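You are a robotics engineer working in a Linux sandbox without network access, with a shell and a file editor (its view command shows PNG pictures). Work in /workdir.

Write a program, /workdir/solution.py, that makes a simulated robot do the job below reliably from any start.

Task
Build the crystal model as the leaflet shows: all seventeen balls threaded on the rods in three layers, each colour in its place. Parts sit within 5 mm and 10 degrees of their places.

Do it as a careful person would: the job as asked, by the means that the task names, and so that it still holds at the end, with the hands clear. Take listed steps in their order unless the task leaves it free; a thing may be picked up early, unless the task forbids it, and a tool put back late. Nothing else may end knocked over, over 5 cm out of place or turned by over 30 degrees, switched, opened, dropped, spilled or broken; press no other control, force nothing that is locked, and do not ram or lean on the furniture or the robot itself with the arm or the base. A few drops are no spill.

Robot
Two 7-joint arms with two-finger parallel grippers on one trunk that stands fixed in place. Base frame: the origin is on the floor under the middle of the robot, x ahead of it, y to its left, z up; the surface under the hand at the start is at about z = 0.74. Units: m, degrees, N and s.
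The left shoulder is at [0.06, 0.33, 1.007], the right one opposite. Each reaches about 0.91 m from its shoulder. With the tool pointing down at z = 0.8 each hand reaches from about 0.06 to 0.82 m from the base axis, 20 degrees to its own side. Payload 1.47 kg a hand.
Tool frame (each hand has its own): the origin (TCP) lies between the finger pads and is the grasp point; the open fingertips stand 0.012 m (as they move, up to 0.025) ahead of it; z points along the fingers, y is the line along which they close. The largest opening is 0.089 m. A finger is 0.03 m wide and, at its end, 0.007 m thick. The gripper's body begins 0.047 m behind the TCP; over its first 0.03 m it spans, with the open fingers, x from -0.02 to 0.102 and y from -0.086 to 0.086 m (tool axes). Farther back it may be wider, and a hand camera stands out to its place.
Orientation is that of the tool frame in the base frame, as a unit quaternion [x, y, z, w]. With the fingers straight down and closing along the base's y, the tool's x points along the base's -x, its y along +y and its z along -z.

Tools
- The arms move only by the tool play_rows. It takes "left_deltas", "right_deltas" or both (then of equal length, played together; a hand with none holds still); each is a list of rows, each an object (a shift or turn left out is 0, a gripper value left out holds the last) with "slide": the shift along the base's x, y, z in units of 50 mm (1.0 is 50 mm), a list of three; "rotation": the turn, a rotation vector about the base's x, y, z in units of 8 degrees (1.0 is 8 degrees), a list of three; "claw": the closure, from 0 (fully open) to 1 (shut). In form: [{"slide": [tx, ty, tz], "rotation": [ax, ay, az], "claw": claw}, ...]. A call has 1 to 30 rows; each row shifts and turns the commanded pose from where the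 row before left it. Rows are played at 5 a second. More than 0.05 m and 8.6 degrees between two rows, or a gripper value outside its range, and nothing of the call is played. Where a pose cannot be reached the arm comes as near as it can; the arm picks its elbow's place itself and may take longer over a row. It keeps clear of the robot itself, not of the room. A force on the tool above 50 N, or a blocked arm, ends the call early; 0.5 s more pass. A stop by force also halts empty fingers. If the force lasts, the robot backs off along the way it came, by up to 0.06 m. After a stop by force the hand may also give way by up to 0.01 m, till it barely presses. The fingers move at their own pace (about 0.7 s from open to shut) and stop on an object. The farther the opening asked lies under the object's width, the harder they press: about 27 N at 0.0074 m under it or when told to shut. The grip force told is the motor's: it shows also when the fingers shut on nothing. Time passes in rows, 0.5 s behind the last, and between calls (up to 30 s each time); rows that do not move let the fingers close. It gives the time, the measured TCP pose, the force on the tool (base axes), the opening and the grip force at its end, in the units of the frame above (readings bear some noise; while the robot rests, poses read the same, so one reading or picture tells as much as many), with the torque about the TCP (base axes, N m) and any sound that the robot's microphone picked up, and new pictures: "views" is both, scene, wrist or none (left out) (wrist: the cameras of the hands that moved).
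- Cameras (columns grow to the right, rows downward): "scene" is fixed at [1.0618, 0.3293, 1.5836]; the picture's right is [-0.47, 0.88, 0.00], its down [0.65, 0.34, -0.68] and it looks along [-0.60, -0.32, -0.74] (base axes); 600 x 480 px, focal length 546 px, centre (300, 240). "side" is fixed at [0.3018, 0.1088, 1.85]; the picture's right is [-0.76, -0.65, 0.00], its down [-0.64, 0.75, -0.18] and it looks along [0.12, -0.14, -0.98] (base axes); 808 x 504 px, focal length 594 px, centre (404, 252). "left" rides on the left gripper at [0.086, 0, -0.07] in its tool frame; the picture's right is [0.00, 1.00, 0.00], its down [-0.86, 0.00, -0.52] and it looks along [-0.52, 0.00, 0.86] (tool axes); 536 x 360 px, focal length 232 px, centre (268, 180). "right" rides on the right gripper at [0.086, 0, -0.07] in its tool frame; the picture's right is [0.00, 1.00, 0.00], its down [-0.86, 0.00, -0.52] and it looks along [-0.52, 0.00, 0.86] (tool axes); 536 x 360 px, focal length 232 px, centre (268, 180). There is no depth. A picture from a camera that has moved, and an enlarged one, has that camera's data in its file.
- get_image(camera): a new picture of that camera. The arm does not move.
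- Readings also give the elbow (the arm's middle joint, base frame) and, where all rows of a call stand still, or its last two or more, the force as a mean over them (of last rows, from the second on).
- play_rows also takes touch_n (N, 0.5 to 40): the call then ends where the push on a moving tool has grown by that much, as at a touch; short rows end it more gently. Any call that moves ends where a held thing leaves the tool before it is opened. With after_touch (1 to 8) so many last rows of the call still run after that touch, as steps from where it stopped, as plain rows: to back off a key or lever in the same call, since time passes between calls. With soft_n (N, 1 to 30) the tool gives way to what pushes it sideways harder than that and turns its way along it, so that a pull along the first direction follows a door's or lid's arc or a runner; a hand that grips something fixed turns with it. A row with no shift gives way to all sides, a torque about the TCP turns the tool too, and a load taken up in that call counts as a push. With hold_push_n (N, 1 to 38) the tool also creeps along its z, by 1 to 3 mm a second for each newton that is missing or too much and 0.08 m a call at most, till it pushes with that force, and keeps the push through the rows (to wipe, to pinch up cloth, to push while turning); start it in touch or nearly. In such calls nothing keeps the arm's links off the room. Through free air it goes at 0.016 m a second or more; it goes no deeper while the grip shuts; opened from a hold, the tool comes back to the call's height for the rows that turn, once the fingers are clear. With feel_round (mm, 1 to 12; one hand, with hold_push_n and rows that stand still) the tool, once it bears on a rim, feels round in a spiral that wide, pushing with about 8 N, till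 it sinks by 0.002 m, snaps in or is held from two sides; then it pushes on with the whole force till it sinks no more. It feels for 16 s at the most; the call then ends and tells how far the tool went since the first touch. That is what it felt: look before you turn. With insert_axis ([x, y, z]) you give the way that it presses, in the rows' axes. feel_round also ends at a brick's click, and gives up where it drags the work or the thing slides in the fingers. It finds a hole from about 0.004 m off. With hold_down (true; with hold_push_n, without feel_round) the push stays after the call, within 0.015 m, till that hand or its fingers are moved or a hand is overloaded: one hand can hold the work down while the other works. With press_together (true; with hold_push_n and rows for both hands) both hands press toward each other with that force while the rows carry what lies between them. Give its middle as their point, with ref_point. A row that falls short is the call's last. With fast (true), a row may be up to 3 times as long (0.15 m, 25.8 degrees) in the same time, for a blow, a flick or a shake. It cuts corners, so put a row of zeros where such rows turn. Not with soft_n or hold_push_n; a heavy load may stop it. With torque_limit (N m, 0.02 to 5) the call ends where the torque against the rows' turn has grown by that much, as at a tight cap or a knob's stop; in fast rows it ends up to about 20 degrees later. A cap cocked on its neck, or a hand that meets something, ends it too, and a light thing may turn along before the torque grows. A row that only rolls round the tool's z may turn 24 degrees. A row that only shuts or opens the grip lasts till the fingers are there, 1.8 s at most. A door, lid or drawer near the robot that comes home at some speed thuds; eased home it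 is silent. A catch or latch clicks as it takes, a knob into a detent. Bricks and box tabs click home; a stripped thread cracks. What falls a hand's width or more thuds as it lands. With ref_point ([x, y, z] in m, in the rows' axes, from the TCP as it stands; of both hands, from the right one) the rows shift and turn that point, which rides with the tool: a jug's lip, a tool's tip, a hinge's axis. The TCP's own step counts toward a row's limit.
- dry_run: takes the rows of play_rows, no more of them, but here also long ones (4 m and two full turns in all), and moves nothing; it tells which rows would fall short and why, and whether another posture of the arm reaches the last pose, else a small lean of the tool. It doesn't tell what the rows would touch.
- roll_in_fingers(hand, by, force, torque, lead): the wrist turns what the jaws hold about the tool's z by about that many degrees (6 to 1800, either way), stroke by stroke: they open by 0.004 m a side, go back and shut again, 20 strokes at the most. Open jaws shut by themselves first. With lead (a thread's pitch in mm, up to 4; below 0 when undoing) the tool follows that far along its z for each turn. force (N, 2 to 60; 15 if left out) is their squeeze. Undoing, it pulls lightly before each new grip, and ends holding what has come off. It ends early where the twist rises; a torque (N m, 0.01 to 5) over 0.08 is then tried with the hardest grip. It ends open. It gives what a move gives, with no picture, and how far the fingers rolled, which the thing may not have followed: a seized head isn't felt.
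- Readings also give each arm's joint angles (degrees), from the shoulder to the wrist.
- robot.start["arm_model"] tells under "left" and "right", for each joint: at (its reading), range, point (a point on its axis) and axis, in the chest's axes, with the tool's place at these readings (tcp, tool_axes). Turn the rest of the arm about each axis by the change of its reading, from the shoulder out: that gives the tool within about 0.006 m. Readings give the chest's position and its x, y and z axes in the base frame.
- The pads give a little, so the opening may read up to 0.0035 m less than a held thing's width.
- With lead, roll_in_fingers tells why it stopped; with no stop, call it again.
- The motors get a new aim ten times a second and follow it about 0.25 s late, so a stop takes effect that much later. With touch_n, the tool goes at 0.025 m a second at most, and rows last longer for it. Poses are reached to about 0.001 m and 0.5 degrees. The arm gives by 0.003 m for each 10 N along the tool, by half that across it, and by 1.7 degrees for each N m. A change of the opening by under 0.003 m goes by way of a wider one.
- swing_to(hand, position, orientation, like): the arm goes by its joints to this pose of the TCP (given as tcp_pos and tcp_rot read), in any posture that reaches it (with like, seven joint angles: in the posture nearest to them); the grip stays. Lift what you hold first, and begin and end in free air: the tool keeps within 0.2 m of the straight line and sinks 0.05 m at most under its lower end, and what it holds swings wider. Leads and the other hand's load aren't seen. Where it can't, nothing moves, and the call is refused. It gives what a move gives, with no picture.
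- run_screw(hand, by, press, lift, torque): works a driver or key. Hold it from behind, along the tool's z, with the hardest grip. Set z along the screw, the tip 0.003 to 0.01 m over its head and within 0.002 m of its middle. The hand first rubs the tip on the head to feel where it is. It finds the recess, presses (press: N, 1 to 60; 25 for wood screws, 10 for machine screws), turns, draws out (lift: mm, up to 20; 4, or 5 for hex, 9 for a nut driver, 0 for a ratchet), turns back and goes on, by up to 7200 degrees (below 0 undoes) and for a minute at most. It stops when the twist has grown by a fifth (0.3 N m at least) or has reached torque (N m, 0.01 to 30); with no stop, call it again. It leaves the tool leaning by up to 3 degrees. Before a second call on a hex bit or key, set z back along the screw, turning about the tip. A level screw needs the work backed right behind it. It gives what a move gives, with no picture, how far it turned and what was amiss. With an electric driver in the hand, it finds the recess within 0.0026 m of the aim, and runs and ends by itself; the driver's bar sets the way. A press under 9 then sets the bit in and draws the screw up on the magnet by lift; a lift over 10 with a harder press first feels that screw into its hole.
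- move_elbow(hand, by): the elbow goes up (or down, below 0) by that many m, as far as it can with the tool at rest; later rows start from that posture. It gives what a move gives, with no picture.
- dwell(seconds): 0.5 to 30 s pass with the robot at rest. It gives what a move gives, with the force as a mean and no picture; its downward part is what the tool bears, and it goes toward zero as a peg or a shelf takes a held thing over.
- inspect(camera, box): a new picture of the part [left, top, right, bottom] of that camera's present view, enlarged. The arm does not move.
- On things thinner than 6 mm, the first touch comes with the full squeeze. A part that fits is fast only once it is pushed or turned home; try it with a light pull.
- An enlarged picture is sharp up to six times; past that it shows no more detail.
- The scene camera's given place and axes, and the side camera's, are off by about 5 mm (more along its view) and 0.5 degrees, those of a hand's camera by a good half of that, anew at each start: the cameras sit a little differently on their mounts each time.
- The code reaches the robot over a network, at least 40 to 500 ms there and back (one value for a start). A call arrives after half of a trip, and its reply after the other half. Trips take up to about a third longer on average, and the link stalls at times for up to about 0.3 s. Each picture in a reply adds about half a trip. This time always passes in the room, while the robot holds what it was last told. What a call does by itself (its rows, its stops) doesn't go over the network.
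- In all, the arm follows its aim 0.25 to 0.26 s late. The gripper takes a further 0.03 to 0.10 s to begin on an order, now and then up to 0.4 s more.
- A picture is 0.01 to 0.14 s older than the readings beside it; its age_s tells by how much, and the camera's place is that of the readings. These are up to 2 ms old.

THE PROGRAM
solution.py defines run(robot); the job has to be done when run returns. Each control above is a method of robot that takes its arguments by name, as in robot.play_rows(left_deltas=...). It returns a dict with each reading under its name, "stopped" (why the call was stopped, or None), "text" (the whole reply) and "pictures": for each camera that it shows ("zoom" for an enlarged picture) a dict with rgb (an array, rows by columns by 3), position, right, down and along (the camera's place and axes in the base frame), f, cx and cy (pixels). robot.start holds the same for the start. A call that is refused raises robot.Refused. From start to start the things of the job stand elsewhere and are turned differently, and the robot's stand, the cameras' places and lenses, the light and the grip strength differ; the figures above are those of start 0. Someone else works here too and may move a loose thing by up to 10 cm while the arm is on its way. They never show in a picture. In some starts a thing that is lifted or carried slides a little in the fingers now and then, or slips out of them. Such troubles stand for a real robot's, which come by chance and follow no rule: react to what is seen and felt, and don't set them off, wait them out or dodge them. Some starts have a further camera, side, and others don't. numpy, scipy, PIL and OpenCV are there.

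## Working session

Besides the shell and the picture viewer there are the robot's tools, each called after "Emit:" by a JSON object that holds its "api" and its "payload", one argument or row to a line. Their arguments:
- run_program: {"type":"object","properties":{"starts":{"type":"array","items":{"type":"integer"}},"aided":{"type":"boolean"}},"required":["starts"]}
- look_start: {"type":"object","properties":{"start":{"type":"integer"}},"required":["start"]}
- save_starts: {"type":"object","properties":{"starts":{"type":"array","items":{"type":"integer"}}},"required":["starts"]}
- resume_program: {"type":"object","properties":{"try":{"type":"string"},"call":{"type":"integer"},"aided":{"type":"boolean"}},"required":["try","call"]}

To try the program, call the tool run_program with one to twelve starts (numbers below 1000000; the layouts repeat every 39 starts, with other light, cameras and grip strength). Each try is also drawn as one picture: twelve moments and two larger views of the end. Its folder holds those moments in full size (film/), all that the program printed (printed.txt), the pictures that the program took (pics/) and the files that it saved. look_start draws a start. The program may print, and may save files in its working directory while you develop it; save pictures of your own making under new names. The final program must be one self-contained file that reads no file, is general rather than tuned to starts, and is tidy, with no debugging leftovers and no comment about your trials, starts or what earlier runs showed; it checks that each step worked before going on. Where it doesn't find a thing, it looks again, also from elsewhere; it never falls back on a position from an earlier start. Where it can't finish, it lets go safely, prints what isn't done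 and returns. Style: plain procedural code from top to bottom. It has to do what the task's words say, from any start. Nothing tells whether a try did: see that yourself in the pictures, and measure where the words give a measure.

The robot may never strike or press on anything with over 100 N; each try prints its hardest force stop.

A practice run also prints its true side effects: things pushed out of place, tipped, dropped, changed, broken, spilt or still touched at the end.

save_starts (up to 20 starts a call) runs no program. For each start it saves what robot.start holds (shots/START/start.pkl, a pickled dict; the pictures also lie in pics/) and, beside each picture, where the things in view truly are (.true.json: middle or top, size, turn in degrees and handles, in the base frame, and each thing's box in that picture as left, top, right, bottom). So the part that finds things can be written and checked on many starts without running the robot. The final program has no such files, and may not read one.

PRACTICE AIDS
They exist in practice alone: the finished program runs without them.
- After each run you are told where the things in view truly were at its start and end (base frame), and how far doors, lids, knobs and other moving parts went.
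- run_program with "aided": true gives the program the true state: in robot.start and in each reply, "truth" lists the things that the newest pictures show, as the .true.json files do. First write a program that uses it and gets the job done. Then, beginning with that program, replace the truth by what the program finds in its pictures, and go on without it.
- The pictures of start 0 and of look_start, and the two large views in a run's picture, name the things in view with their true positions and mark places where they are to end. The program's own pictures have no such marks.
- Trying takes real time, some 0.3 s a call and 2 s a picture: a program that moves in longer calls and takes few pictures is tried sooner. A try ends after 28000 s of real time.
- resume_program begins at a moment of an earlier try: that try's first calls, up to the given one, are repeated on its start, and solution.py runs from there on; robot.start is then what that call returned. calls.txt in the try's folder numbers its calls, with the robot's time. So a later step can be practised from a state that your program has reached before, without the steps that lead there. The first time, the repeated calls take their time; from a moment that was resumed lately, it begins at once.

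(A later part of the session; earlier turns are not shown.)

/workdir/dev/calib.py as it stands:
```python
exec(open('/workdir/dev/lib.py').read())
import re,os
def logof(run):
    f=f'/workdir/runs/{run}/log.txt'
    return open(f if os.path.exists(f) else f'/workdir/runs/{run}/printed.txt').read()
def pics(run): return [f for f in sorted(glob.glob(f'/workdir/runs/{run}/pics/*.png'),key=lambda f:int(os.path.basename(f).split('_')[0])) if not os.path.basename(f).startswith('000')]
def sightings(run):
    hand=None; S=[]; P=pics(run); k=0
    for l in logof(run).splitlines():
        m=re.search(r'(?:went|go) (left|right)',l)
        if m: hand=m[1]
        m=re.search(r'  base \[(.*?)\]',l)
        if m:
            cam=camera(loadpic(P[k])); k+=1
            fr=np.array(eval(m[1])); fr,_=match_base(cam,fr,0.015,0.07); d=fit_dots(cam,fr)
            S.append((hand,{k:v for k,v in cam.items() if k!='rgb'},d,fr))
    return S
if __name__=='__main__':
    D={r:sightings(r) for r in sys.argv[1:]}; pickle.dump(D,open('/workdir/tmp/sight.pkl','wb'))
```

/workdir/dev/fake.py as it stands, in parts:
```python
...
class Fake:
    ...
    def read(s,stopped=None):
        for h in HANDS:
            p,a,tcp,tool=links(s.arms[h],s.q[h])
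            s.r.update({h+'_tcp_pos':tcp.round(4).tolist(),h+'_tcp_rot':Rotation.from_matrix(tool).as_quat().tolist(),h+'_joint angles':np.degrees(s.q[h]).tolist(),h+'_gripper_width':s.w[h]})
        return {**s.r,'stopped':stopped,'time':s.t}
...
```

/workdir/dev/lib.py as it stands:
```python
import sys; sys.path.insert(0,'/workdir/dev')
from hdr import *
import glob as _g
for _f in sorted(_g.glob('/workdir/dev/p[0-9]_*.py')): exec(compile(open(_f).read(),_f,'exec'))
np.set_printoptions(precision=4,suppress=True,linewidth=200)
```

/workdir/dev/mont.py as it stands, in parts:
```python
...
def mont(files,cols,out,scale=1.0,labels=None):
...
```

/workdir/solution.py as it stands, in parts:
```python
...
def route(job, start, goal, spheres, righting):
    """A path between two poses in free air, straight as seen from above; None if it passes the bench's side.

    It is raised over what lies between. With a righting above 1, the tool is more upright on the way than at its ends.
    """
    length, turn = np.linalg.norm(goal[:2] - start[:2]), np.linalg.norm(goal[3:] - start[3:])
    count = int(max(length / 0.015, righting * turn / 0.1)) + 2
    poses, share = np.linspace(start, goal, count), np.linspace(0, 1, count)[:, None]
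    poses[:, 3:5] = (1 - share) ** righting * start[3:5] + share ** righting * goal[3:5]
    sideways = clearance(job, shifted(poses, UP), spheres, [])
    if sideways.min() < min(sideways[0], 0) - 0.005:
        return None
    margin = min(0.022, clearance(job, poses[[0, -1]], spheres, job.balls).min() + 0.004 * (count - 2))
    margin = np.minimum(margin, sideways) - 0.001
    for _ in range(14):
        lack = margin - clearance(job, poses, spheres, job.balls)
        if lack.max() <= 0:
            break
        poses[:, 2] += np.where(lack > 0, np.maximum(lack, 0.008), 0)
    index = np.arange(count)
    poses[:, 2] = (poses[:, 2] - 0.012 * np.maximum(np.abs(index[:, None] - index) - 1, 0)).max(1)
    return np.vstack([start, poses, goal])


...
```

Emit:
{"api": "resume_program", "payload": {
  "try": "023_start223787",
  "call": 276,
  "aided": true
}}

```text
start 223787: the program ran to its end; ended at 380 s after 14 calls; force stops 0; side effects: cm ball03 is still touched; picture: runs/024_start223787/film.png
truly, at the start (base frame, m): blue ball middle [0.482, -0.055, 0.759], turned -107.0 degrees; blue ball middle [0.598, 0.259, 0.767], turned -117.0 degrees; blue ball middle [0.777, -0.011, 0.76], turned 29.0 degrees; blue ball middle [0.747, -0.084, 0.767], turned 138.0 degrees; blue ball middle [0.428, 0.206, 0.759], turned -80.0 degrees; blue ball middle [0.724, -0.255, 0.767], turned 75.0 degrees; blue ball middle [0.803, 0.129, 0.76], turned -18.0 degrees; orange ball middle [0.382, -0.279, 0.759], turned 46.0 degrees; orange ball middle [0.725, 0.333, 0.759], turned 139.0 degrees; orange ball middle [0.768, 0.258, 0.759], turned -178.0 degrees; blue ball middle [0.621, -0.395, 0.759], turned 87.0 degrees; blue ball middle [0.74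, -0.322, 0.767], turned 43.0 degrees; blue ball middle [0.74, -0.171, 0.767], turned -123.0 degrees; blue ball middle [0.575, 0.086, 0.767], turned -20.0 degrees; blue ball middle [0.484, -0.12, 0.759], turned 97.0 degrees; blue ball middle [0.612, 0.376, 0.759], turned -149.0 degrees
truly, at the end (base frame, m): blue ball middle [0.63, -0.071, 0.783], turned -103.0 degrees; blue ball middle [0.598, 0.259, 0.767], turned -117.0 degrees; blue ball middle [0.461, -0.081, 0.813], turned -30.0 degrees; blue ball middle [0.666, -0.009, 0.783], turned 127.0 degrees; blue ball middle [0.595, -0.051, 0.783], turned -60.0 degrees; blue ball middle [0.534, 0.092, 0.768], turned 76.0 degrees; blue ball middle [0.803, 0.129, 0.76], turned -18.0 degrees; orange ball middle [0.606, -0.029, 0.814], turned 27.0 degrees; orange ball middle [0.642, -0.05, 0.815], turned 127.0 degrees; orange ball middle [0.642, -0.009, 0.815], turned 135.0 degrees; blue ball middle [0.666, -0.009, 0.846], turned 55.0 degrees; blue ball middle [0.63, -0.03, 0.846], turned 42.0 degrees; blue ball middle [0.666, -0.05, 0.783], turned -127.0 degrees; blue ball middle [0.63, -0.03, 0.783], turned -33.0 degrees; blue ball middle [0.63, 0.011, 0.783], turned 82.0 degrees; blue ball middle [0.612, 0.376, 0.759], turned -149.0 degrees
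376.6 None [0.4628, -0.0777, 0.8337] 0.0391 time: 376.6
left_tcp_pos: [0.3883, 0.3467, 0.945]
left_tcp_rot: [0.973, -0.23, 0.002, -0.001]
left_ft_force: [-0.1, 0.3, 0.0]
left_moment: [-0.02, 0.0, -0.01]
left_gripper_width: 0.0505
left_grasp_force: 0.0
left_joint angles: [12.7, -27.6, -14.3, 146.0, -7.6, 60.8, -23.0]
left_elbow: [-0.0237, 0.3612, 1.2928]
right_tcp_pos: [0.4628, -0.0777, 0.8337]
right_tcp_rot: [0.985, 0.017, 0.155, 0.071]
rig
None [('b', [0.461, -0.081, 0.813]), ('b', [0.534, 0.092, 0.768])]
None [('b', [0.461, -0.081, 0.813]), ('b', [0.534, 0.092, 0.768])]
None [('b', [0.461, -0.081, 0.813]), ('b', [0.534, 0.092, 0.768])]
None [('b', [0.461, -0.081, 0.813]), ('b', [0.534, 0.092, 0.768])]
None [('b', [0.461, -0.081, 0.813]), ('b', [0.534, 0.092, 0.768])]
None [('b', [0.461, -0.081, 0.813]), ('b', [0.534, 0.092, 0.768])]
None [('b', [0.461, -0.081, 0.813]), ('b', [0.534, 0.092, 0.768])]
None [('b', [0.461, -0.081, 0.813]), ('b', [0.534, 0.092, 0.768])]
None [('b', [0.461, -0.081, 0.813]), ('b', [0.534, 0.092, 0.768])]
None [('b', [0.461, -0.081, 0.813]), ('b', [0.534, 0.092, 0.768])]
None [('b', [0.461, -0.081, 0.813]), ('b', [0.534, 0.092, 0.768])]
None [('b', [0.461, -0.081, 0.813]), ('b', [0.534, 0.092, 0.768])]
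None [('b', [0.461, -0.081, 0.813]), ('b', [0.534, 0.092, 0.768])]
None [('b', [0.461, -0.081, 0.813]), ('b', [0.534, 0.092, 0.768])]
```

```bash
cd /workdir; cp bak/solution_022_final.py solution.py; ls runs | tail -3
```

```text
023_start782436
023_start94932
024_start223787
```

```bash
cd /workdir; cp runs/024_start223787/solution.py solution.py; sed -i 's/range(14)/range(24)/' solution.py; cat solution.py | head -3
```

```text
def run(robot):
    s = robot.start
    print(s["time"], s["stopped"], s["right_tcp_pos"], s["right_gripper_width"], s["text"][:400])
```

Emit:
{"api": "resume_program", "payload": {
  "try": "023_start223787",
  "call": 277,
  "aided": true
}}

```text
start 223787: the program ran to its end; ended at 384 s after 24 calls; force stops 0; side effects: cm ball03 is still touched; picture: runs/025_start223787/film.png
truly, at the start (base frame, m): blue ball middle [0.482, -0.055, 0.759], turned -107.0 degrees; blue ball middle [0.598, 0.259, 0.767], turned -117.0 degrees; blue ball middle [0.777, -0.011, 0.76], turned 29.0 degrees; blue ball middle [0.747, -0.084, 0.767], turned 138.0 degrees; blue ball middle [0.428, 0.206, 0.759], turned -80.0 degrees; blue ball middle [0.724, -0.255, 0.767], turned 75.0 degrees; blue ball middle [0.803, 0.129, 0.76], turned -18.0 degrees; orange ball middle [0.382, -0.279, 0.759], turned 46.0 degrees; orange ball middle [0.725, 0.333, 0.759], turned 139.0 degrees; orange ball middle [0.768, 0.258, 0.759], turned -178.0 degrees; blue ball middle [0.621, -0.395, 0.759], turned 87.0 degrees; blue ball middle [0.74, -0.322, 0.767], turned 43.0 degrees; blue ball middle [0.74, -0.171, 0.767], turned -123.0 degrees; blue ball middle [0.575, 0.086, 0.767], turned -20.0 degrees; blue ball middle [0.484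, -0.12, 0.759], turned 97.0 degrees; blue ball middle [0.612, 0.376, 0.759], turned -149.0 degrees
truly, at the end (base frame, m): blue ball middle [0.63, -0.071, 0.783], turned -103.0 degrees; blue ball middle [0.598, 0.259, 0.767], turned -117.0 degrees; blue ball middle [0.461, -0.081, 0.771], turned -22.0 degrees; blue ball middle [0.666, -0.009, 0.783], turned 127.0 degrees; blue ball middle [0.595, -0.051, 0.783], turned -60.0 degrees; blue ball middle [0.534, 0.092, 0.768], turned 76.0 degrees; blue ball middle [0.803, 0.129, 0.76], turned -18.0 degrees; orange ball middle [0.606, -0.029, 0.814], turned 27.0 degrees; orange ball middle [0.642, -0.05, 0.815], turned 127.0 degrees; orange ball middle [0.642, -0.009, 0.815], turned 135.0 degrees; blue ball middle [0.666, -0.009, 0.846], turned 55.0 degrees; blue ball middle [0.63, -0.03, 0.846], turned 42.0 degrees; blue ball middle [0.666, -0.05, 0.783], turned -127.0 degrees; blue ball middle [0.63, 0.011, 0.783], turned 82.0 degrees; blue ball middle [0.612, 0.376, 0.759], turned -149.0 degrees; white ball middle [0.524, -0.191, 0.767], turned 4.0 degrees
379.2 None [0.4624, -0.0773, 0.7922] 0.0395 time: 379.2
left_tcp_pos: [0.3883, 0.3466, 0.945]
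left_tcp_rot: [0.973, -0.23, 0.002, -0.001]
left_ft_force: [-0.1, 0.3, 0.0]
left_moment: [-0.02, 0.0, -0.01]
left_gripper_width: 0.0505
left_grasp_force: 0.0
left_joint angles: [12.7, -27.6, -14.3, 146.0, -7.6, 60.8, -23.0]
left_elbow: [-0.0237, 0.3612, 1.2928]
right_tcp_pos: [0.4624, -0.0773, 0.7922]
right_tcp_rot: [0.984, 0.017, 0.159, 0.074]
rig
None [('b', [0.461, -0.081, 0.77]), ('b', [0.534, 0.092, 0.768])]
None [('b', [0.461, -0.081, 0.771]), ('b', [0.534, 0.092, 0.768])]
None [('b', [0.461, -0.081, 0.771]), ('b', [0.534, 0.092, 0.768])]
None [('b', [0.461, -0.081, 0.771]), ('b', [0.534, 0.092, 0.768])]
None [('b', [0.461, -0.081, 0.771]), ('b', [0.534, 0.092, 0.768])]
None [('b', [0.461, -0.081, 0.771]), ('b', [0.534, 0.092, 0.768])]
None [('b', [0.461, -0.081, 0.771]), ('b', [0.534, 0.092, 0.768])]
None [('b', [0.461, -0.081, 0.771]), ('b', [0.534, 0.092, 0.768])]
None [('b', [0.461, -0.081, 0.771]), ('b', [0.534, 0.092, 0.768])]
None [('b', [0.461, -0.081, 0.771]), ('b', [0.534, 0.092, 0.768])]
None [('b', [0.461, -0.081, 0.771]), ('b', [0.534, 0.092, 0.768])]
None [('b', [0.461, -0.081, 0.771]), ('b', [0.534, 0.092, 0.768])]
None [('b', [0.461, -0.081, 0.771]), ('b', [0.534, 0.092, 0.768])]
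None [('b', [0.461, -0.081, 0.771]), ('b', [0.534, 0.092, 0.768])]
None [('b', [0.461, -0.081, 0.771]), ('b', [0.534, 0.092, 0.768])]
None [('b', [0.461, -0.081, 0.771]), ('b', [0.534, 0.092, 0.768])]
None [('b', [0.461, -0.081, 0.771]), ('b', [0.534, 0.092, 0.768])]
None [('b', [0.461, -0.081, 0.771]), ('b', [0.534, 0.092, 0.768])]
None [('b', [0.461, -0.081, 0.771]), ('b', [0.534, 0.092, 0.768])]
None [('b', [0.461, -0.081, 0.771]), ('b', [0.534, 0.092, 0.768])]
None [('b', [0.461, -0.081, 0.771]), ('b', [0.534, 0.092, 0.768])]
None [('b', [0.461, -0.081, 0.771]), ('b', [0.534, 0.092, 0.768])]
None [('b', [0.461, -0.081, 0.771]), ('b', [0.534, 0.092, 0.768])]
None [('b', [0.461, -0.081, 0.771]), ('b', [0.534, 0.092, 0.768])]
```

```bash
cd /workdir; cp bak/solution_022_final.py solution.py; ls runs | tail -2; cat runs/025_start223787/calls.txt | tail -26 | tr '\n' ';'
```

```text
024_start223787
025_start223787
276 376.6 s play_rows;277 379.2 s play_rows;278 379.3 s get_image;279 379.6 s get_image;280 379.8 s get_image;281 380.0 s get_image;282 380.2 s get_image;283 380.4 s get_image;284 380.6 s get_image;285 380.8 s get_image;286 381.0 s get_image;287 381.2 s get_image;288 381.4 s get_image;289 381.6 s get_image;290 381.8 s get_image;291 382.0 s get_image;292 382.2 s get_image;293 382.5 s get_image;294 382.7 s get_image;295 382.9 s get_image;296 383.1 s get_image;297 383.3 s get_image;298 383.5 s get_image;299 383.7 s get_image;300 383.9 s get_image;301 384.1 s get_image;
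```

```bash
cd /workdir; cmp solution.py bak/solution_022_final.py && echo same; python3 - <<'E'
exec(open('/workdir/dev/calib.py').read().split("if __name__")[0])
R=[os.path.basename(d) for d in sorted(glob.glob('/workdir/runs/023_*'))]
mont([pics(r)[-1] for r in R],4,'/workdir/tmp/last.png',0.6,[r[9:] for r in R])
E
```

```text
same
```

View /workdir/tmp/last.png

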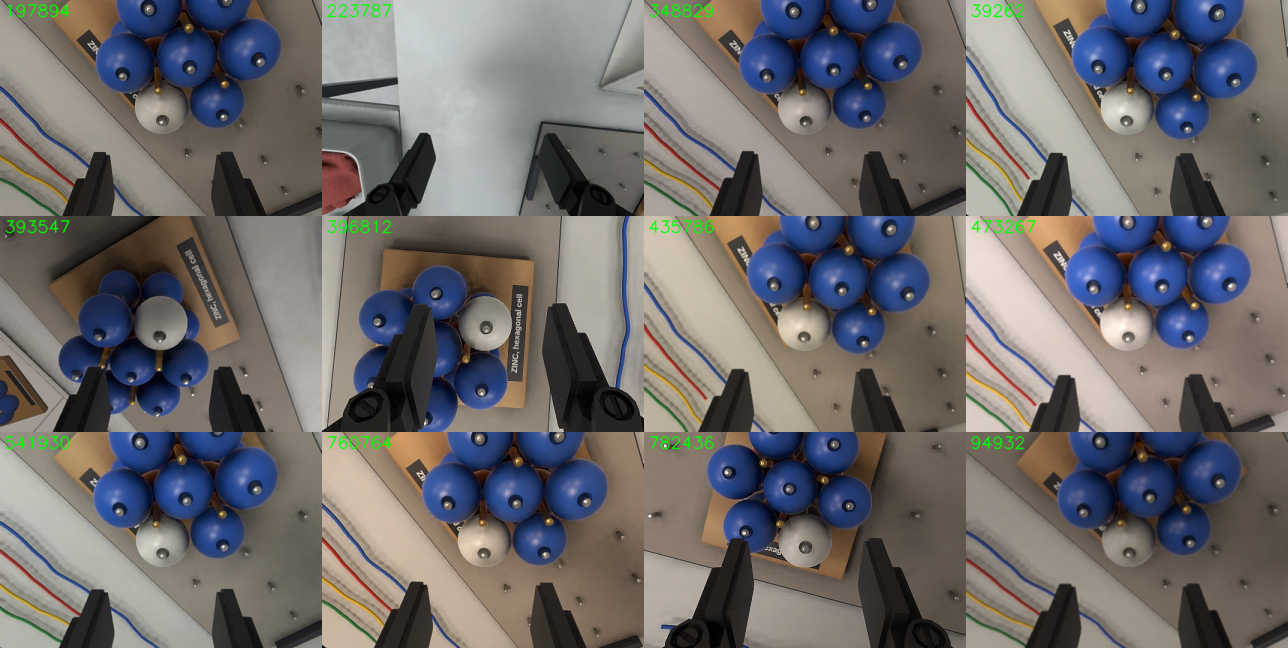

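Emit:
{"api": "run_program", "payload": {
  "starts": [16007,773343,878053,916098,443544,96068,407816,465826,402834,626082,901709,415234]
}}

```text
start 16007: the program ran to its end; ended at 493 s after 348 calls; force stops 0; side effects: none; picture: runs/026_start16007/film.png
truly, at the start (base frame, m): blue ball middle [0.426, -0.021, 0.759], turned -171.0 degrees; blue ball middle [0.442, 0.221, 0.759], turned -50.0 degrees; blue ball middle [0.747, -0.088, 0.767], turned -152.0 degrees; blue ball middle [0.739, 0.007, 0.767], turned -166.0 degrees; blue ball middle [0.467, 0.141, 0.759], turned -101.0 degrees; blue ball middle [0.641, -0.261, 0.767], turned -49.0 degrees; blue ball middle [0.735, 0.083, 0.767], turned 88.0 degrees; orange ball middle [0.443, -0.194, 0.759], turned -54.0 degrees; orange ball middle [0.561, 0.292, 0.767], turned 124.0 degrees; orange ball middle [0.667, 0.16, 0.767], turned 85.0 degrees; blue ball middle [0.44, -0.29, 0.759], turned 110.0 degrees; blue ball middle [0.471, 0.052, 0.759], turned 177.0 degrees; blue ball middle [0.716, -0.336, 0.767], turned -75.0 degrees; blue ball middle [0.837, 0.229, 0.759], turned -96.0 degrees; blue ball middle [0.559, 0.204, 0.767], turned 31.0 degrees; blue ball middle [0.749, -0.157, 0.767], turned -6.0 degrees
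truly, at the end (base frame, m): blue ball middle [0.594, -0.009, 0.783], turned -95.0 degrees; blue ball middle [0.666, -0.05, 0.846], turned -19.0 degrees; blue ball middle [0.63, -0.03, 0.783], turned 178.0 degrees; blue ball middle [0.594, -0.009, 0.847], turned -162.0 degrees; blue ball middle [0.594, -0.05, 0.783], turned -78.0 degrees; blue ball middle [0.63, 0.011, 0.783], turned -66.0 degrees; blue ball middle [0.665, -0.009, 0.783], turned 72.0 degrees; orange ball middle [0.606, -0.03, 0.815], turned -60.0 degrees; orange ball middle [0.642, -0.05, 0.815], turned 65.0 degrees; orange ball middle [0.642, -0.009, 0.815], turned 103.0 degrees; blue ball middle [0.63, -0.03, 0.846], turned 112.0 degrees; blue ball middle [0.63, -0.071, 0.783], turned -97.0 degrees; blue ball middle [0.666, -0.009, 0.846], turned -122.0 degrees; blue ball middle [0.63, -0.071, 0.846], turned -119.0 degrees; blue ball middle [0.63, 0.011, 0.846], turned 41.0 degrees; blue ball middle [0.666, -0.05, 0.783], turned -7.0 degrees
All 17 balls were seen in their places.

start 773343: the program ran to its end; ended at 438 s after 312 calls; force stops 0; side effects: none; picture: runs/026_start773343/film.png
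truly, at the start (base frame, m): blue ball middle [0.631, -0.193, 0.767], turned -73.0 degrees; blue ball middle [0.55, 0.114, 0.767], turned 116.0 degrees; blue ball middle [0.336, -0.174, 0.759], turned -171.0 degrees; blue ball middle [0.726, 0.226, 0.759], turned -133.0 degrees; blue ball middle [0.417, 0.077, 0.759], turned 30.0 degrees; blue ball middle [0.685, -0.269, 0.767], turned -153.0 degrees; blue ball middle [0.387, 0.209, 0.759], turned 68.0 degrees; orange ball middle [0.509, -0.276, 0.767], turned -90.0 degrees; orange ball middle [0.329, 0.242, 0.759], turned -129.0 degrees; orange ball middle [0.511, 0.225, 0.767], turned 176.0 degrees; blue ball middle [0.331, -0.096, 0.759], turned -143.0 degrees; blue ball middle [0.751, -0.172, 0.76], turned -93.0 degrees; blue ball middle [0.395, -0.257, 0.759], turned 53.0 degrees; blue ball middle [0.51, 0.364, 0.759], turned -107.0 degrees; blue ball middle [0.628, 0.102, 0.767], turned 129.0 degrees; blue ball middle [0.693, -0.005, 0.767], turned -65.0 degrees
truly, at the end (base frame, m): blue ball middle [0.58, 0.011, 0.783], turned -145.0 degrees; blue ball middle [0.615, -0.05, 0.783], turned 100.0 degrees; blue ball middle [0.58, -0.071, 0.847], turned -158.0 degrees; blue ball middle [0.616, -0.009, 0.846], turned -129.0 degrees; blue ball middle [0.58, -0.03, 0.846], turned 24.0 degrees; blue ball middle [0.545, -0.009, 0.783], turned -105.0 degrees; blue ball middle [0.616, -0.05, 0.846], turned 76.0 degrees; orange ball middle [0.592, -0.009, 0.815], turned -81.0 degrees; orange ball middle [0.556, -0.03, 0.815], turned -130.0 degrees; orange ball middle [0.592, -0.051, 0.815], turned 121.0 degrees; blue ball middle [0.544, -0.009, 0.846], turned -98.0 degrees; blue ball middle [0.58, -0.071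, 0.783], turned -47.0 degrees; blue ball middle [0.544, -0.05, 0.783], turned 31.0 degrees; blue ball middle [0.58, 0.011, 0.846], turned -166.0 degrees; blue ball middle [0.616, -0.009, 0.783], turned 143.0 degrees; blue ball middle [0.58, -0.03, 0.783], turned -103.0 degrees
All 17 balls were seen in their places.

start 878053: the program ran to its end; ended at 567 s after 377 calls; force stops 0; side effects: none; picture: runs/026_start878053/film.png
truly, at the start (base frame, m): blue ball middle [0.373, -0.189, 0.759], turned 127.0 degrees; blue ball middle [0.379, -0.017, 0.759], turned -135.0 degrees; blue ball middle [0.689, -0.38, 0.767], turned -13.0 degrees; blue ball middle [0.543, 0.218, 0.767], turned 58.0 degrees; blue ball middle [0.382, -0.1, 0.759], turned -124.0 degrees; blue ball middle [0.494, -0.376, 0.767], turned 121.0 degrees; blue ball middle [0.538, 0.062, 0.767], turned -89.0 degrees; orange ball middle [0.424, -0.309, 0.759], turned 95.0 degrees; orange ball middle [0.45, 0.302, 0.759], turned 180.0 degrees; orange ball middle [0.588, 0.306, 0.759], turned 12.0 degrees; blue ball middle [0.481, -0.193, 0.767], turned 98.0 degrees; blue ball middle [0.697, -0.124, 0.767], turned -177.0 degrees; blue ball middle [0.73, -0.214, 0.76], turned 127.0 degrees; blue ball middle [0.729, 0.205, 0.759], turned -73.0 degrees; blue ball middle [0.479, 0.144, 0.767], turned 38.0 degrees; blue ball middle [0.716, 0.117, 0.759], turned -126.0 degrees
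truly, at the end (base frame, m): blue ball middle [0.544, -0.101, 0.783], turned 90.0 degrees; blue ball middle [0.58, -0.121, 0.783], turned -126.0 degrees; blue ball middle [0.58, -0.121, 0.846], turned 28.0 degrees; blue ball middle [0.616, -0.1, 0.846], turned 124.0 degrees; blue ball middle [0.544, -0.059, 0.783], turned -53.0 degrees; blue ball middle [0.58, -0.039, 0.783], turned 126.0 degrees; blue ball middle [0.616, -0.1, 0.783], turned -77.0 degrees; orange ball middle [0.592, -0.06, 0.815], turned 108.0 degrees; orange ball middle [0.592, -0.101, 0.815], turned 43.0 degrees; orange ball middle [0.556, -0.08, 0.815], turned 9.0 degrees; blue ball middle [0.616, -0.06, 0.783], turned 166.0 degrees; blue ball middle [0.58, -0.08, 0.783], turned 176.0 degrees; blue ball middle [0.544, -0.059, 0.846], turned -28.0 degrees; blue ball middle [0.58, -0.039, 0.846], turned -136.0 degrees; blue ball middle [0.58, -0.08, 0.846], turned 26.0 degrees; blue ball middle [0.616, -0.06, 0.846], turned -162.0 degrees
All 17 balls were seen in their places.

start 916098: the program ran to its end; ended at 446 s after 345 calls; force stops 0; side effects: none; picture: runs/026_start916098/film.png
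truly, at the start (base frame, m): blue ball middle [0.589, -0.352, 0.759], turned 84.0 degrees; blue ball middle [0.561, 0.163, 0.768], turned 174.0 degrees; blue ball middle [0.752, -0.122, 0.76], turned -112.0 degrees; blue ball middle [0.423, 0.099, 0.759], turned 86.0 degrees; blue ball middle [0.435, 0.228, 0.759], turned -23.0 degrees; blue ball middle [0.431, -0.006, 0.759], turned -42.0 degrees; blue ball middle [0.687, 0.161, 0.767], turned -116.0 degrees; orange ball middle [0.549, -0.243, 0.767], turned 144.0 degrees; orange ball middle [0.763, 0.297, 0.759], turned 160.0 degrees; orange ball middle [0.515, 0.255, 0.767], turned -157.0 degrees; blue ball middle [0.288, -0.222, 0.76], turned -47.0 degrees; blue ball middle [0.514, -0.417, 0.76], turned -27.0 degrees; blue ball middle [0.646, -0.235, 0.767], turned -117.0 degrees; blue ball middle [0.609, 0.24, 0.767], turned -64.0 degrees; blue ball middle [0.519, 0.419, 0.759], turned -110.0 degrees; blue ball middle [0.689, 0.086, 0.767], turned 174.0 degrees
truly, at the end (base frame, m): blue ball middle [0.544, 0.041, 0.846], turned 112.0 degrees; blue ball middle [0.615, 0.041, 0.783], turned -167.0 degrees; blue ball middle [0.58, 0.02, 0.846], turned -62.0 degrees; blue ball middle [0.616, 0.041, 0.846], turned -33.0 degrees; blue ball middle [0.58, 0.061, 0.783], turned -68.0 degrees; blue ball middle [0.616, 0.0, 0.783], turned -129.0 degrees; orange ball middle [0.556, 0.02, 0.815], turned 139.0 degrees; orange ball middle [0.592, 0.0, 0.815], turned -175.0 degrees; orange ball middle [0.592, 0.041, 0.815], turned -161.0 degrees; blue ball middle [0.58, -0.021, 0.846], turned 32.0 degrees; blue ball middle [0.58, 0.061, 0.846], turned -30.0 degrees; blue ball middle [0.544, 0.041, 0.783], turned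 -104.0 degrees; blue ball middle [0.544, -0.001, 0.783], turned -47.0 degrees; blue ball middle [0.616, 0.0, 0.846], turned -102.0 degrees; blue ball middle [0.58, 0.02, 0.783], turned -176.0 degrees; white ball middle [0.544, -0.001, 0.846], turned 96.0 degrees
All 17 balls were seen in their places.

start 443544: the program ran to its end; ended at 506 s after 333 calls; force stops 0; side effects: none; picture: runs/026_start443544/film.png
truly, at the start (base frame, m): blue ball middle [0.521, -0.078, 0.768], turned 133.0 degrees; blue ball middle [0.647, 0.225, 0.767], turned -26.0 degrees; blue ball middle [0.754, 0.127, 0.76], turned 94.0 degrees; blue ball middle [0.754, 0.059, 0.76], turned 18.0 degrees; blue ball middle [0.569, 0.326, 0.767], turned -114.0 degrees; blue ball middle [0.606, -0.137, 0.767], turned -68.0 degrees; blue ball middle [0.372, 0.267, 0.759], turned -5.0 degrees; orange ball middle [0.501, -0.383, 0.759], turned -37.0 degrees; orange ball middle [0.655, 0.345, 0.767], turned -90.0 degrees; orange ball middle [0.725, 0.367, 0.759], turned -75.0 degrees; blue ball middle [0.62, -0.053, 0.767], turned 18.0 degrees; blue ball middle [0.408, -0.2, 0.759], turned -107.0 degrees; blue ball middle [0.562, -0.337, 0.759], turned -87.0 degrees; blue ball middle [0.408, 0.208, 0.759], turned 98.0 degrees; blue ball middle [0.597, 0.452, 0.759], turned 61.0 degrees; blue ball middle [0.346, 0.341, 0.759], turned 39.0 degrees
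truly, at the end (base frame, m): blue ball middle [0.58, 0.111, 0.783], turned 74.0 degrees; blue ball middle [0.616, 0.05, 0.783], turned 15.0 degrees; blue ball middle [0.58, 0.029, 0.783], turned 145.0 degrees; blue ball middle [0.58, 0.07, 0.783], turned -60.0 degrees; blue ball middle [0.616, 0.091, 0.846], turned -118.0 degrees; blue ball middle [0.545, 0.091, 0.783], turned -56.0 degrees; blue ball middle [0.616, 0.05, 0.846], turned -9.0 degrees; orange ball middle [0.556, 0.07, 0.815], turned -43.0 degrees; orange ball middle [0.592, 0.091, 0.815], turned -96.0 degrees; orange ball middle [0.592, 0.049, 0.815], turned -76.0 degrees; blue ball middle [0.616, 0.091, 0.783], turned 31.0 degrees; blue ball middle [0.58, 0.07, 0.846], turned -81.0 degrees; blue ball middle [0.544, 0.091, 0.846], turned -105.0 degrees; blue ball middle [0.544, 0.049, 0.783], turned 145.0 degrees; blue ball middle [0.58, 0.029, 0.846], turned -12.0 degrees; blue ball middle [0.58, 0.111, 0.846], turned -22.0 degrees
All 17 balls were seen in their places.

start 96068: the program ran to its end; ended at 581 s after 397 calls; force stops 0; side effects: none; picture: runs/026_start96068/film.png
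truly, at the start (base frame, m): blue ball middle [0.357, -0.199, 0.759], turned -148.0 degrees; blue ball middle [0.511, 0.423, 0.759], turned -39.0 degrees; blue ball middle [0.622, 0.16, 0.767], turned 75.0 degrees; blue ball middle [0.494, 0.206, 0.767], turned 58.0 degrees; blue ball middle [0.437, -0.069, 0.759], turned 87.0 degrees; blue ball middle [0.552, -0.25, 0.767], turned -177.0 degrees; blue ball middle [0.752, 0.172, 0.76], turned 164.0 degrees; orange ball middle [0.728, -0.06, 0.76], turned 87.0 degrees; orange ball middle [0.584, 0.412, 0.759], turned -138.0 degrees; orange ball middle [0.689, 0.48, 0.759], turned 148.0 degrees; blue ball middle [0.542, -0.336, 0.759], turned 87.0 degrees; blue ball middle [0.424, -0.283, 0.759], turned 3.0 degrees; blue ball middle [0.649, -0.304, 0.768], turned -149.0 degrees; blue ball middle [0.688, 0.245, 0.767], turned -106.0 degrees; blue ball middle [0.723, 0.034, 0.76], turned -118.0 degrees; blue ball middle [0.476, 0.301, 0.767], turned -79.0 degrees
truly, at the end (base frame, m): blue ball middle [0.58, 0.061, 0.846], turned 165.0 degrees; blue ball middle [0.544, 0.041, 0.846], turned -77.0 degrees; blue ball middle [0.616, 0.04, 0.783], turned 101.0 degrees; blue ball middle [0.58, -0.021, 0.783], turned 39.0 degrees; blue ball middle [0.58, 0.061, 0.783], turned 14.0 degrees; blue ball middle [0.544, 0.041, 0.783], turned 166.0 degrees; blue ball middle [0.616, 0.0, 0.783], turned -117.0 degrees; orange ball middle [0.556, 0.02, 0.815], turned 165.0 degrees; orange ball middle [0.592, 0.041, 0.815], turned -132.0 degrees; orange ball middle [0.592, 0.0, 0.815], turned 131.0 degrees; blue ball middle [0.58, -0.021, 0.846], turned -129.0 degrees; blue ball middle [0.616, 0.041, 0.846], turned 27.0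 degrees; blue ball middle [0.616, 0.0, 0.846], turned -146.0 degrees; blue ball middle [0.58, 0.02, 0.846], turned -124.0 degrees; blue ball middle [0.579, 0.02, 0.783], turned -123.0 degrees; blue ball middle [0.545, -0.001, 0.783], turned -143.0 degrees
All 17 balls were seen in their places.

start 407816: the program ran to its end; ended at 596 s after 427 calls; force stops 0; side effects: none; picture: runs/026_start407816/film.png
truly, at the start (base frame, m): blue ball middle [0.425, -0.04, 0.759], turned -96.0 degrees; blue ball middle [0.739, 0.027, 0.76], turned 63.0 degrees; blue ball middle [0.547, -0.288, 0.767], turned -153.0 degrees; blue ball middle [0.525, -0.206, 0.767], turned -65.0 degrees; blue ball middle [0.628, 0.327, 0.759], turned 17.0 degrees; blue ball middle [0.564, -0.487, 0.759], turned 78.0 degrees; blue ball middle [0.706, 0.356, 0.76], turned 136.0 degrees; orange ball middle [0.466, -0.394, 0.767], turned 117.0 degrees; orange ball middle [0.383, 0.284, 0.759], turned -118.0 degrees; orange ball middle [0.746, -0.106, 0.759], turned -24.0 degrees; blue ball middle [0.644, -0.383, 0.767], turned 60.0 degrees; blue ball middle [0.43, 0.052, 0.759], turned 174.0 degrees; blue ball middle [0.622, -0.238, 0.767], turned 158.0 degrees; blue ball middle [0.415, 0.17, 0.759], turned -42.0 degrees; blue ball middle [0.392, -0.148, 0.759], turned -133.0 degrees; blue ball middle [0.632, 0.217, 0.767], turned -104.0 degrees
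truly, at the end (base frame, m): blue ball middle [0.58, -0.121, 0.783], turned 4.0 degrees; blue ball middle [0.544, -0.059, 0.846], turned 105.0 degrees; blue ball middle [0.58, -0.039, 0.783], turned 167.0 degrees; blue ball middle [0.616, -0.059, 0.783], turned -78.0 degrees; blue ball middle [0.616, -0.1, 0.846], turned 12.0 degrees; blue ball middle [0.58, -0.08, 0.783], turned 92.0 degrees; blue ball middle [0.58, -0.039, 0.846], turned 128.0 degrees; orange ball middle [0.592, -0.059, 0.815], turned 79.0 degrees; orange ball middle [0.592, -0.1, 0.815], turned 107.0 degrees; orange ball middle [0.556, -0.08, 0.815], turned 59.0 degrees; blue ball middle [0.58, -0.121, 0.846], turned 90.0 degrees; blue ball middle [0.545, -0.1, 0.783], turned 144.0 degrees; blue ball middle [0.616, -0.1, 0.783], turned 145.0 degrees; blue ball middle [0.58, -0.08, 0.846], turned -47.0 degrees; blue ball middle [0.544, -0.059, 0.783], turned -110.0 degrees; blue ball middle [0.616, -0.059, 0.846], turned -53.0 degrees
All 17 balls were seen in their places.

start 465826: the program ran to its end; ended at 562 s after 375 calls; force stops 0; side effects: none; picture: runs/026_start465826/film.png
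truly, at the start (base frame, m): blue ball middle [0.418, 0.123, 0.759], turned 111.0 degrees; blue ball middle [0.377, -0.017, 0.759], turned 76.0 degrees; blue ball middle [0.72, -0.131, 0.759], turned 79.0 degrees; blue ball middle [0.61, 0.202, 0.767], turned 16.0 degrees; blue ball middle [0.416, 0.206, 0.759], turned 121.0 degrees; blue ball middle [0.666, -0.293, 0.767], turned 28.0 degrees; blue ball middle [0.753, 0.048, 0.76], turned 89.0 degrees; orange ball middle [0.543, -0.242, 0.767], turned -79.0 degrees; orange ball middle [0.693, 0.177, 0.767], turned -171.0 degrees; orange ball middle [0.759, 0.285, 0.759], turned 60.0 degrees; blue ball middle [0.406, -0.144, 0.759], turned -19.0 degrees; blue ball middle [0.298, -0.273, 0.76], turned 88.0 degrees; blue ball middle [0.515, -0.134, 0.767], turned -26.0 degrees; blue ball middle [0.438, 0.402, 0.759], turned 105.0 degrees; blue ball middle [0.414, -0.032, 0.759], turned 91.0 degrees; blue ball middle [0.681, 0.292, 0.767], turned -91.0 degrees
truly, at the end (base frame, m): blue ball middle [0.58, -0.021, 0.783], turned 83.0 degrees; blue ball middle [0.544, 0.041, 0.783], turned 129.0 degrees; blue ball middle [0.616, 0.0, 0.783], turned 111.0 degrees; blue ball middle [0.616, 0.04, 0.783], turned 12.0 degrees; blue ball middle [0.544, 0.0, 0.783], turned 69.0 degrees; blue ball middle [0.58, -0.021, 0.846], turned 101.0 degrees; blue ball middle [0.58, 0.02, 0.783], turned 124.0 degrees; orange ball middle [0.556, 0.02, 0.815], turned -88.0 degrees; orange ball middle [0.592, 0.04, 0.815], turned -160.0 degrees; orange ball middle [0.592, -0.001, 0.815], turned 102.0 degrees; blue ball middle [0.616, 0.04, 0.846], turned -4.0 degrees; blue ball middle [0.544, 0.041, 0.846], turned 106.0 degrees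; blue ball middle [0.58, 0.02, 0.846], turned -26.0 degrees; blue ball middle [0.58, 0.061, 0.846], turned 40.0 degrees; blue ball middle [0.58, 0.061, 0.783], turned -5.0 degrees; blue ball middle [0.616, 0.0, 0.846], turned -79.0 degrees
All 17 balls were seen in their places.

start 402834: the program ran to its end; ended at 543 s after 388 calls; force stops 0; side effects: none; picture: runs/026_start402834/film.png
truly, at the start (base frame, m): blue ball middle [0.517, -0.383, 0.767], turned 148.0 degrees; blue ball middle [0.431, -0.111, 0.759], turned -160.0 degrees; blue ball middle [0.641, -0.269, 0.768], turned 25.0 degrees; blue ball middle [0.734, -0.087, 0.76], turned -21.0 degrees; blue ball middle [0.463, 0.124, 0.767], turned -112.0 degrees; blue ball middle [0.687, -0.353, 0.767], turned -55.0 degrees; blue ball middle [0.531, 0.127, 0.767], turned 112.0 degrees; orange ball middle [0.409, -0.38, 0.759], turned 81.0 degrees; orange ball middle [0.729, 0.22, 0.759], turned 107.0 degrees; orange ball middle [0.657, 0.296, 0.759], turned 163.0 degrees; blue ball middle [0.739, -0.237, 0.76], turned -91.0 degrees; blue ball middle [0.611, -0.369, 0.767], turned 52.0 degrees; blue ball middle [0.395, -0.279, 0.759], turned -116.0 degrees; blue ball middle [0.378, 0.214, 0.759], turned 122.0 degrees; blue ball middle [0.435, -0.007, 0.759], turned 83.0 degrees; blue ball middle [0.69, 0.047, 0.767], turned -151.0 degrees
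truly, at the end (base frame, m): blue ball middle [0.58, -0.039, 0.846], turned 139.0 degrees; blue ball middle [0.616, -0.059, 0.783], turned -168.0 degrees; blue ball middle [0.58, -0.039, 0.783], turned -15.0 degrees; blue ball middle [0.58, -0.08, 0.783], turned -34.0 degrees; blue ball middle [0.616, -0.059, 0.846], turned -124.0 degrees; blue ball middle [0.616, -0.1, 0.846], turned -103.0 degrees; blue ball middle [0.58, -0.08, 0.846], turned 116.0 degrees; orange ball middle [0.592, -0.059, 0.815], turned 70.0 degrees; orange ball middle [0.556, -0.08, 0.815], turned 100.0 degrees; orange ball middle [0.592, -0.1, 0.815], turned 23.0 degrees; blue ball middle [0.544, -0.059, 0.846], turned -124.0 degrees; blue ball middle [0.545, -0.059, 0.783], turned -60.0 degrees; blue ball middle [0.58, -0.121, 0.846], turned 112.0 degrees; blue ball middle [0.58, -0.121, 0.783], turned 137.0 degrees; blue ball middle [0.616, -0.1, 0.783], turned -161.0 degrees; white ball middle [0.545, -0.1, 0.847], turned 164.0 degrees
All 17 balls were seen in their places.

start 626082: the program ran to its end; ended at 631 s after 369 calls; force stops 0; side effects: none; picture: runs/026_start626082/film.png
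truly, at the start (base frame, m): blue ball middle [0.478, -0.372, 0.759], turned -176.0 degrees; blue ball middle [0.577, 0.377, 0.759], turned -170.0 degrees; blue ball middle [0.68, -0.251, 0.767], turned -1.0 degrees; blue ball middle [0.4, 0.24, 0.759], turned -47.0 degrees; blue ball middle [0.734, 0.033, 0.76], turned 106.0 degrees; blue ball middle [0.376, -0.199, 0.759], turned 25.0 degrees; blue ball middle [0.478, 0.438, 0.76], turned 38.0 degrees; orange ball middle [0.463, -0.285, 0.767], turned -81.0 degrees; orange ball middle [0.386, 0.35, 0.759], turned 109.0 degrees; orange ball middle [0.597, 0.249, 0.767], turned 50.0 degrees; blue ball middle [0.425, -0.011, 0.759], turned 174.0 degrees; blue ball middle [0.61, -0.27, 0.767], turned 11.0 degrees; blue ball middle [0.437, -0.113, 0.759], turned 51.0 degrees; blue ball middle [0.396, 0.132, 0.759], turned -142.0 degrees; blue ball middle [0.591, 0.174, 0.767], turned -111.0 degrees; blue ball middle [0.82, 0.286, 0.759], turned -126.0 degrees
truly, at the end (base frame, m): blue ball middle [0.58, -0.021, 0.846], turned -79.0 degrees; blue ball middle [0.58, 0.02, 0.846], turned -157.0 degrees; blue ball middle [0.616, 0.0, 0.846], turned -34.0 degrees; blue ball middle [0.58, -0.021, 0.783], turned -105.0 degrees; blue ball middle [0.58, 0.02, 0.783], turned -124.0 degrees; blue ball middle [0.544, 0.041, 0.783], turned 30.0 degrees; blue ball middle [0.544, 0.041, 0.846], turned 147.0 degrees; orange ball middle [0.592, 0.04, 0.815], turned -79.0 degrees; orange ball middle [0.592, -0.001, 0.815], turned 122.0 degrees; orange ball middle [0.556, 0.02, 0.815], turned 102.0 degrees; blue ball middle [0.616, -0.001, 0.783], turned -164.0 degrees; blue ball middle [0.58, 0.061, 0.846], turned 60.0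 degrees; blue ball middle [0.545, -0.001, 0.783], turned 83.0 degrees; blue ball middle [0.58, 0.061, 0.783], turned 150.0 degrees; blue ball middle [0.616, 0.04, 0.783], turned 5.0 degrees; blue ball middle [0.616, 0.04, 0.846], turned -123.0 degrees
All 17 balls were seen in their places.

start 901709: the program ran to its end; ended at 503 s after 355 calls; force stops 0; side effects: none; picture: runs/026_start901709/film.png
truly, at the start (base frame, m): blue ball middle [0.725, -0.198, 0.76], turned 71.0 degrees; blue ball middle [0.398, 0.271, 0.759], turned 84.0 degrees; blue ball middle [0.442, 0.051, 0.759], turned 33.0 degrees; blue ball middle [0.407, 0.371, 0.759], turned -108.0 degrees; blue ball middle [0.483, 0.251, 0.767], turned -107.0 degrees; blue ball middle [0.491, -0.287, 0.767], turned 96.0 degrees; blue ball middle [0.699, 0.131, 0.767], turned 51.0 degrees; orange ball middle [0.336, -0.158, 0.759], turned -18.0 degrees; orange ball middle [0.69, 0.291, 0.767], turned -23.0 degrees; orange ball middle [0.532, 0.378, 0.759], turned 79.0 degrees; blue ball middle [0.605, -0.18, 0.767], turned 73.0 degrees; blue ball middle [0.687, 0.058, 0.767], turned 98.0 degrees; blue ball middle [0.64, -0.275, 0.767], turned -152.0 degrees; blue ball middle [0.335, 0.149, 0.759], turned -15.0 degrees; blue ball middle [0.686, -0.014, 0.767], turned -86.0 degrees; blue ball middle [0.618, 0.224, 0.767], turned -61.0 degrees
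truly, at the end (base frame, m): blue ball middle [0.58, 0.02, 0.846], turned 59.0 degrees; blue ball middle [0.616, 0.0, 0.846], turned 172.0 degrees; blue ball middle [0.58, -0.021, 0.783], turned 32.0 degrees; blue ball middle [0.58, -0.021, 0.846], turned -154.0 degrees; blue ball middle [0.545, 0.041, 0.846], turned 172.0 degrees; blue ball middle [0.616, 0.0, 0.783], turned 21.0 degrees; orange ball middle [0.556, 0.02, 0.815], turned -9.0 degrees; orange ball middle [0.592, 0.041, 0.815], turned -10.0 degrees; orange ball middle [0.592, 0.0, 0.815], turned 83.0 degrees; blue ball middle [0.58, 0.061, 0.783], turned 79.0 degrees; blue ball middle [0.58, 0.02, 0.783], turned 119.0 degrees; blue ball middle [0.616, 0.041, 0.846], turned 169.0 degrees; blue ball middle [0.58, 0.061, 0.846], turned -71.0 degrees; blue ball middle [0.616, 0.041, 0.783], turned -95.0 degrees; blue ball middle [0.544, 0.041, 0.783], turned -142.0 degrees; white ball middle [0.545, -0.001, 0.846], turned 175.0 degrees
All 17 balls were seen in their places.

start 415234: the program ran to its end; ended at 483 s after 355 calls; force stops 0; side effects: none; picture: runs/026_start415234/film.png
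truly, at the start (base frame, m): blue ball middle [0.404, -0.217, 0.759], turned 141.0 degrees; blue ball middle [0.608, 0.166, 0.767], turned -45.0 degrees; blue ball middle [0.598, -0.238, 0.767], turned 129.0 degrees; blue ball middle [0.463, 0.253, 0.759], turned 178.0 degrees; blue ball middle [0.751, 0.314, 0.759], turned 94.0 degrees; blue ball middle [0.473, -0.201, 0.759], turned 103.0 degrees; blue ball middle [0.705, 0.055, 0.767], turned -90.0 degrees; orange ball middle [0.468, 0.018, 0.759], turned -78.0 degrees; orange ball middle [0.725, 0.188, 0.768], turned -54.0 degrees; orange ball middle [0.742, -0.02, 0.767], turned -99.0 degrees; blue ball middle [0.615, -0.337, 0.767], turned -101.0 degrees; blue ball middle [0.728, -0.451, 0.759], turned 78.0 degrees; blue ball middle [0.778, -0.342, 0.759], turned -99.0 degrees; blue ball middle [0.675, 0.321, 0.759], turned -102.0 degrees; blue ball middle [0.439, -0.131, 0.759], turned -98.0 degrees; blue ball middle [0.456, 0.116, 0.759], turned -119.0 degrees
truly, at the end (base frame, m): blue ball middle [0.63, -0.121, 0.783], turned -123.0 degrees; blue ball middle [0.666, -0.059, 0.846], turned -78.0 degrees; blue ball middle [0.665, -0.059, 0.783], turned 121.0 degrees; blue ball middle [0.666, -0.1, 0.846], turned -144.0 degrees; blue ball middle [0.63, -0.121, 0.847], turned 87.0 degrees; blue ball middle [0.629, -0.039, 0.783], turned 51.0 degrees; blue ball middle [0.63, -0.08, 0.783], turned -82.0 degrees; orange ball middle [0.642, -0.101, 0.815], turned -76.0 degrees; orange ball middle [0.606, -0.08, 0.815], turned -133.0 degrees; orange ball middle [0.642, -0.059, 0.815], turned -131.0 degrees; blue ball middle [0.594, -0.059, 0.783], turned -121.0 degrees; blue ball middle [0.594, -0.059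, 0.846], turned 62.0 degrees; blue ball middle [0.595, -0.1, 0.783], turned -80.0 degrees; blue ball middle [0.63, -0.039, 0.846], turned -115.0 degrees; blue ball middle [0.665, -0.1, 0.783], turned -94.0 degrees; blue ball middle [0.63, -0.08, 0.846], turned -56.0 degrees
All 17 balls were seen in their places.
```

```bash
cd /workdir; cmp solution.py bak/solution_022_final.py && echo same; ls runs | grep '^026'; for d in runs/026_*; do echo $d dwell=$(grep -c dwell $d/calls.txt) ; tail -n 2 $d/printed.txt; done; sed -n 1,60p dev/calib.py
```

```text
same
026_start16007
026_start402834
026_start407816
026_start415234
026_start443544
026_start465826
026_start626082
026_start773343
026_start878053
026_start901709
026_start916098
026_start96068
runs/026_start16007 dwell=0
All 17 balls were seen in their places.
runs/026_start402834 dwell=1
All 17 balls were seen in their places.
runs/026_start407816 dwell=1
All 17 balls were seen in their places.
runs/026_start415234 dwell=0
All 17 balls were seen in their places.
runs/026_start443544 dwell=0
All 17 balls were seen in their places.
runs/026_start465826 dwell=0
All 17 balls were seen in their places.
runs/026_start626082 dwell=0
All 17 balls were seen in their places.
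runs/026_start773343 dwell=0
All 17 balls were seen in their places.
runs/026_start878053 dwell=0
All 17 balls were seen in their places.
runs/026_start901709 dwell=0
All 17 balls were seen in their places.
runs/026_start916098 dwell=0
All 17 balls were seen in their places.
runs/026_start96068 dwell=0
All 17 balls were seen in their places.
exec(open('/workdir/dev/lib.py').read())
import re,os
def logof(run):
    f=f'/workdir/runs/{run}/log.txt'
    return open(f if os.path.exists(f) else f'/workdir/runs/{run}/printed.txt').read()
def pics(run): return [f for f in sorted(glob.glob(f'/workdir/runs/{run}/pics/*.png'),key=lambda f:int(os.path.basename(f).split('_')[0])) if not os.path.basename(f).startswith('000')]
def sightings(run):
    hand=None; S=[]; P=pics(run); k=0
    for l in logof(run).splitlines():
        m=re.search(r'(?:went|go) (left|right)',l)
        if m: hand=m[1]
        m=re.search(r'  base \[(.*?)\]',l)
        if m:
            cam=camera(loadpic(P[k])); k+=1
            fr=np.array(eval(m[1])); fr,_=match_base(cam,fr,0.015,0.07); d=fit_dots(cam,fr)
            S.append((hand,{k:v for k,v in cam.items() if k!='rgb'},d,fr))
    return S
if __name__=='__main__':
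    D={r:sightings(r) for r in sys.argv[1:]}; pickle.dump(D,open('/workdir/tmp/sight.pkl','wb'))
```

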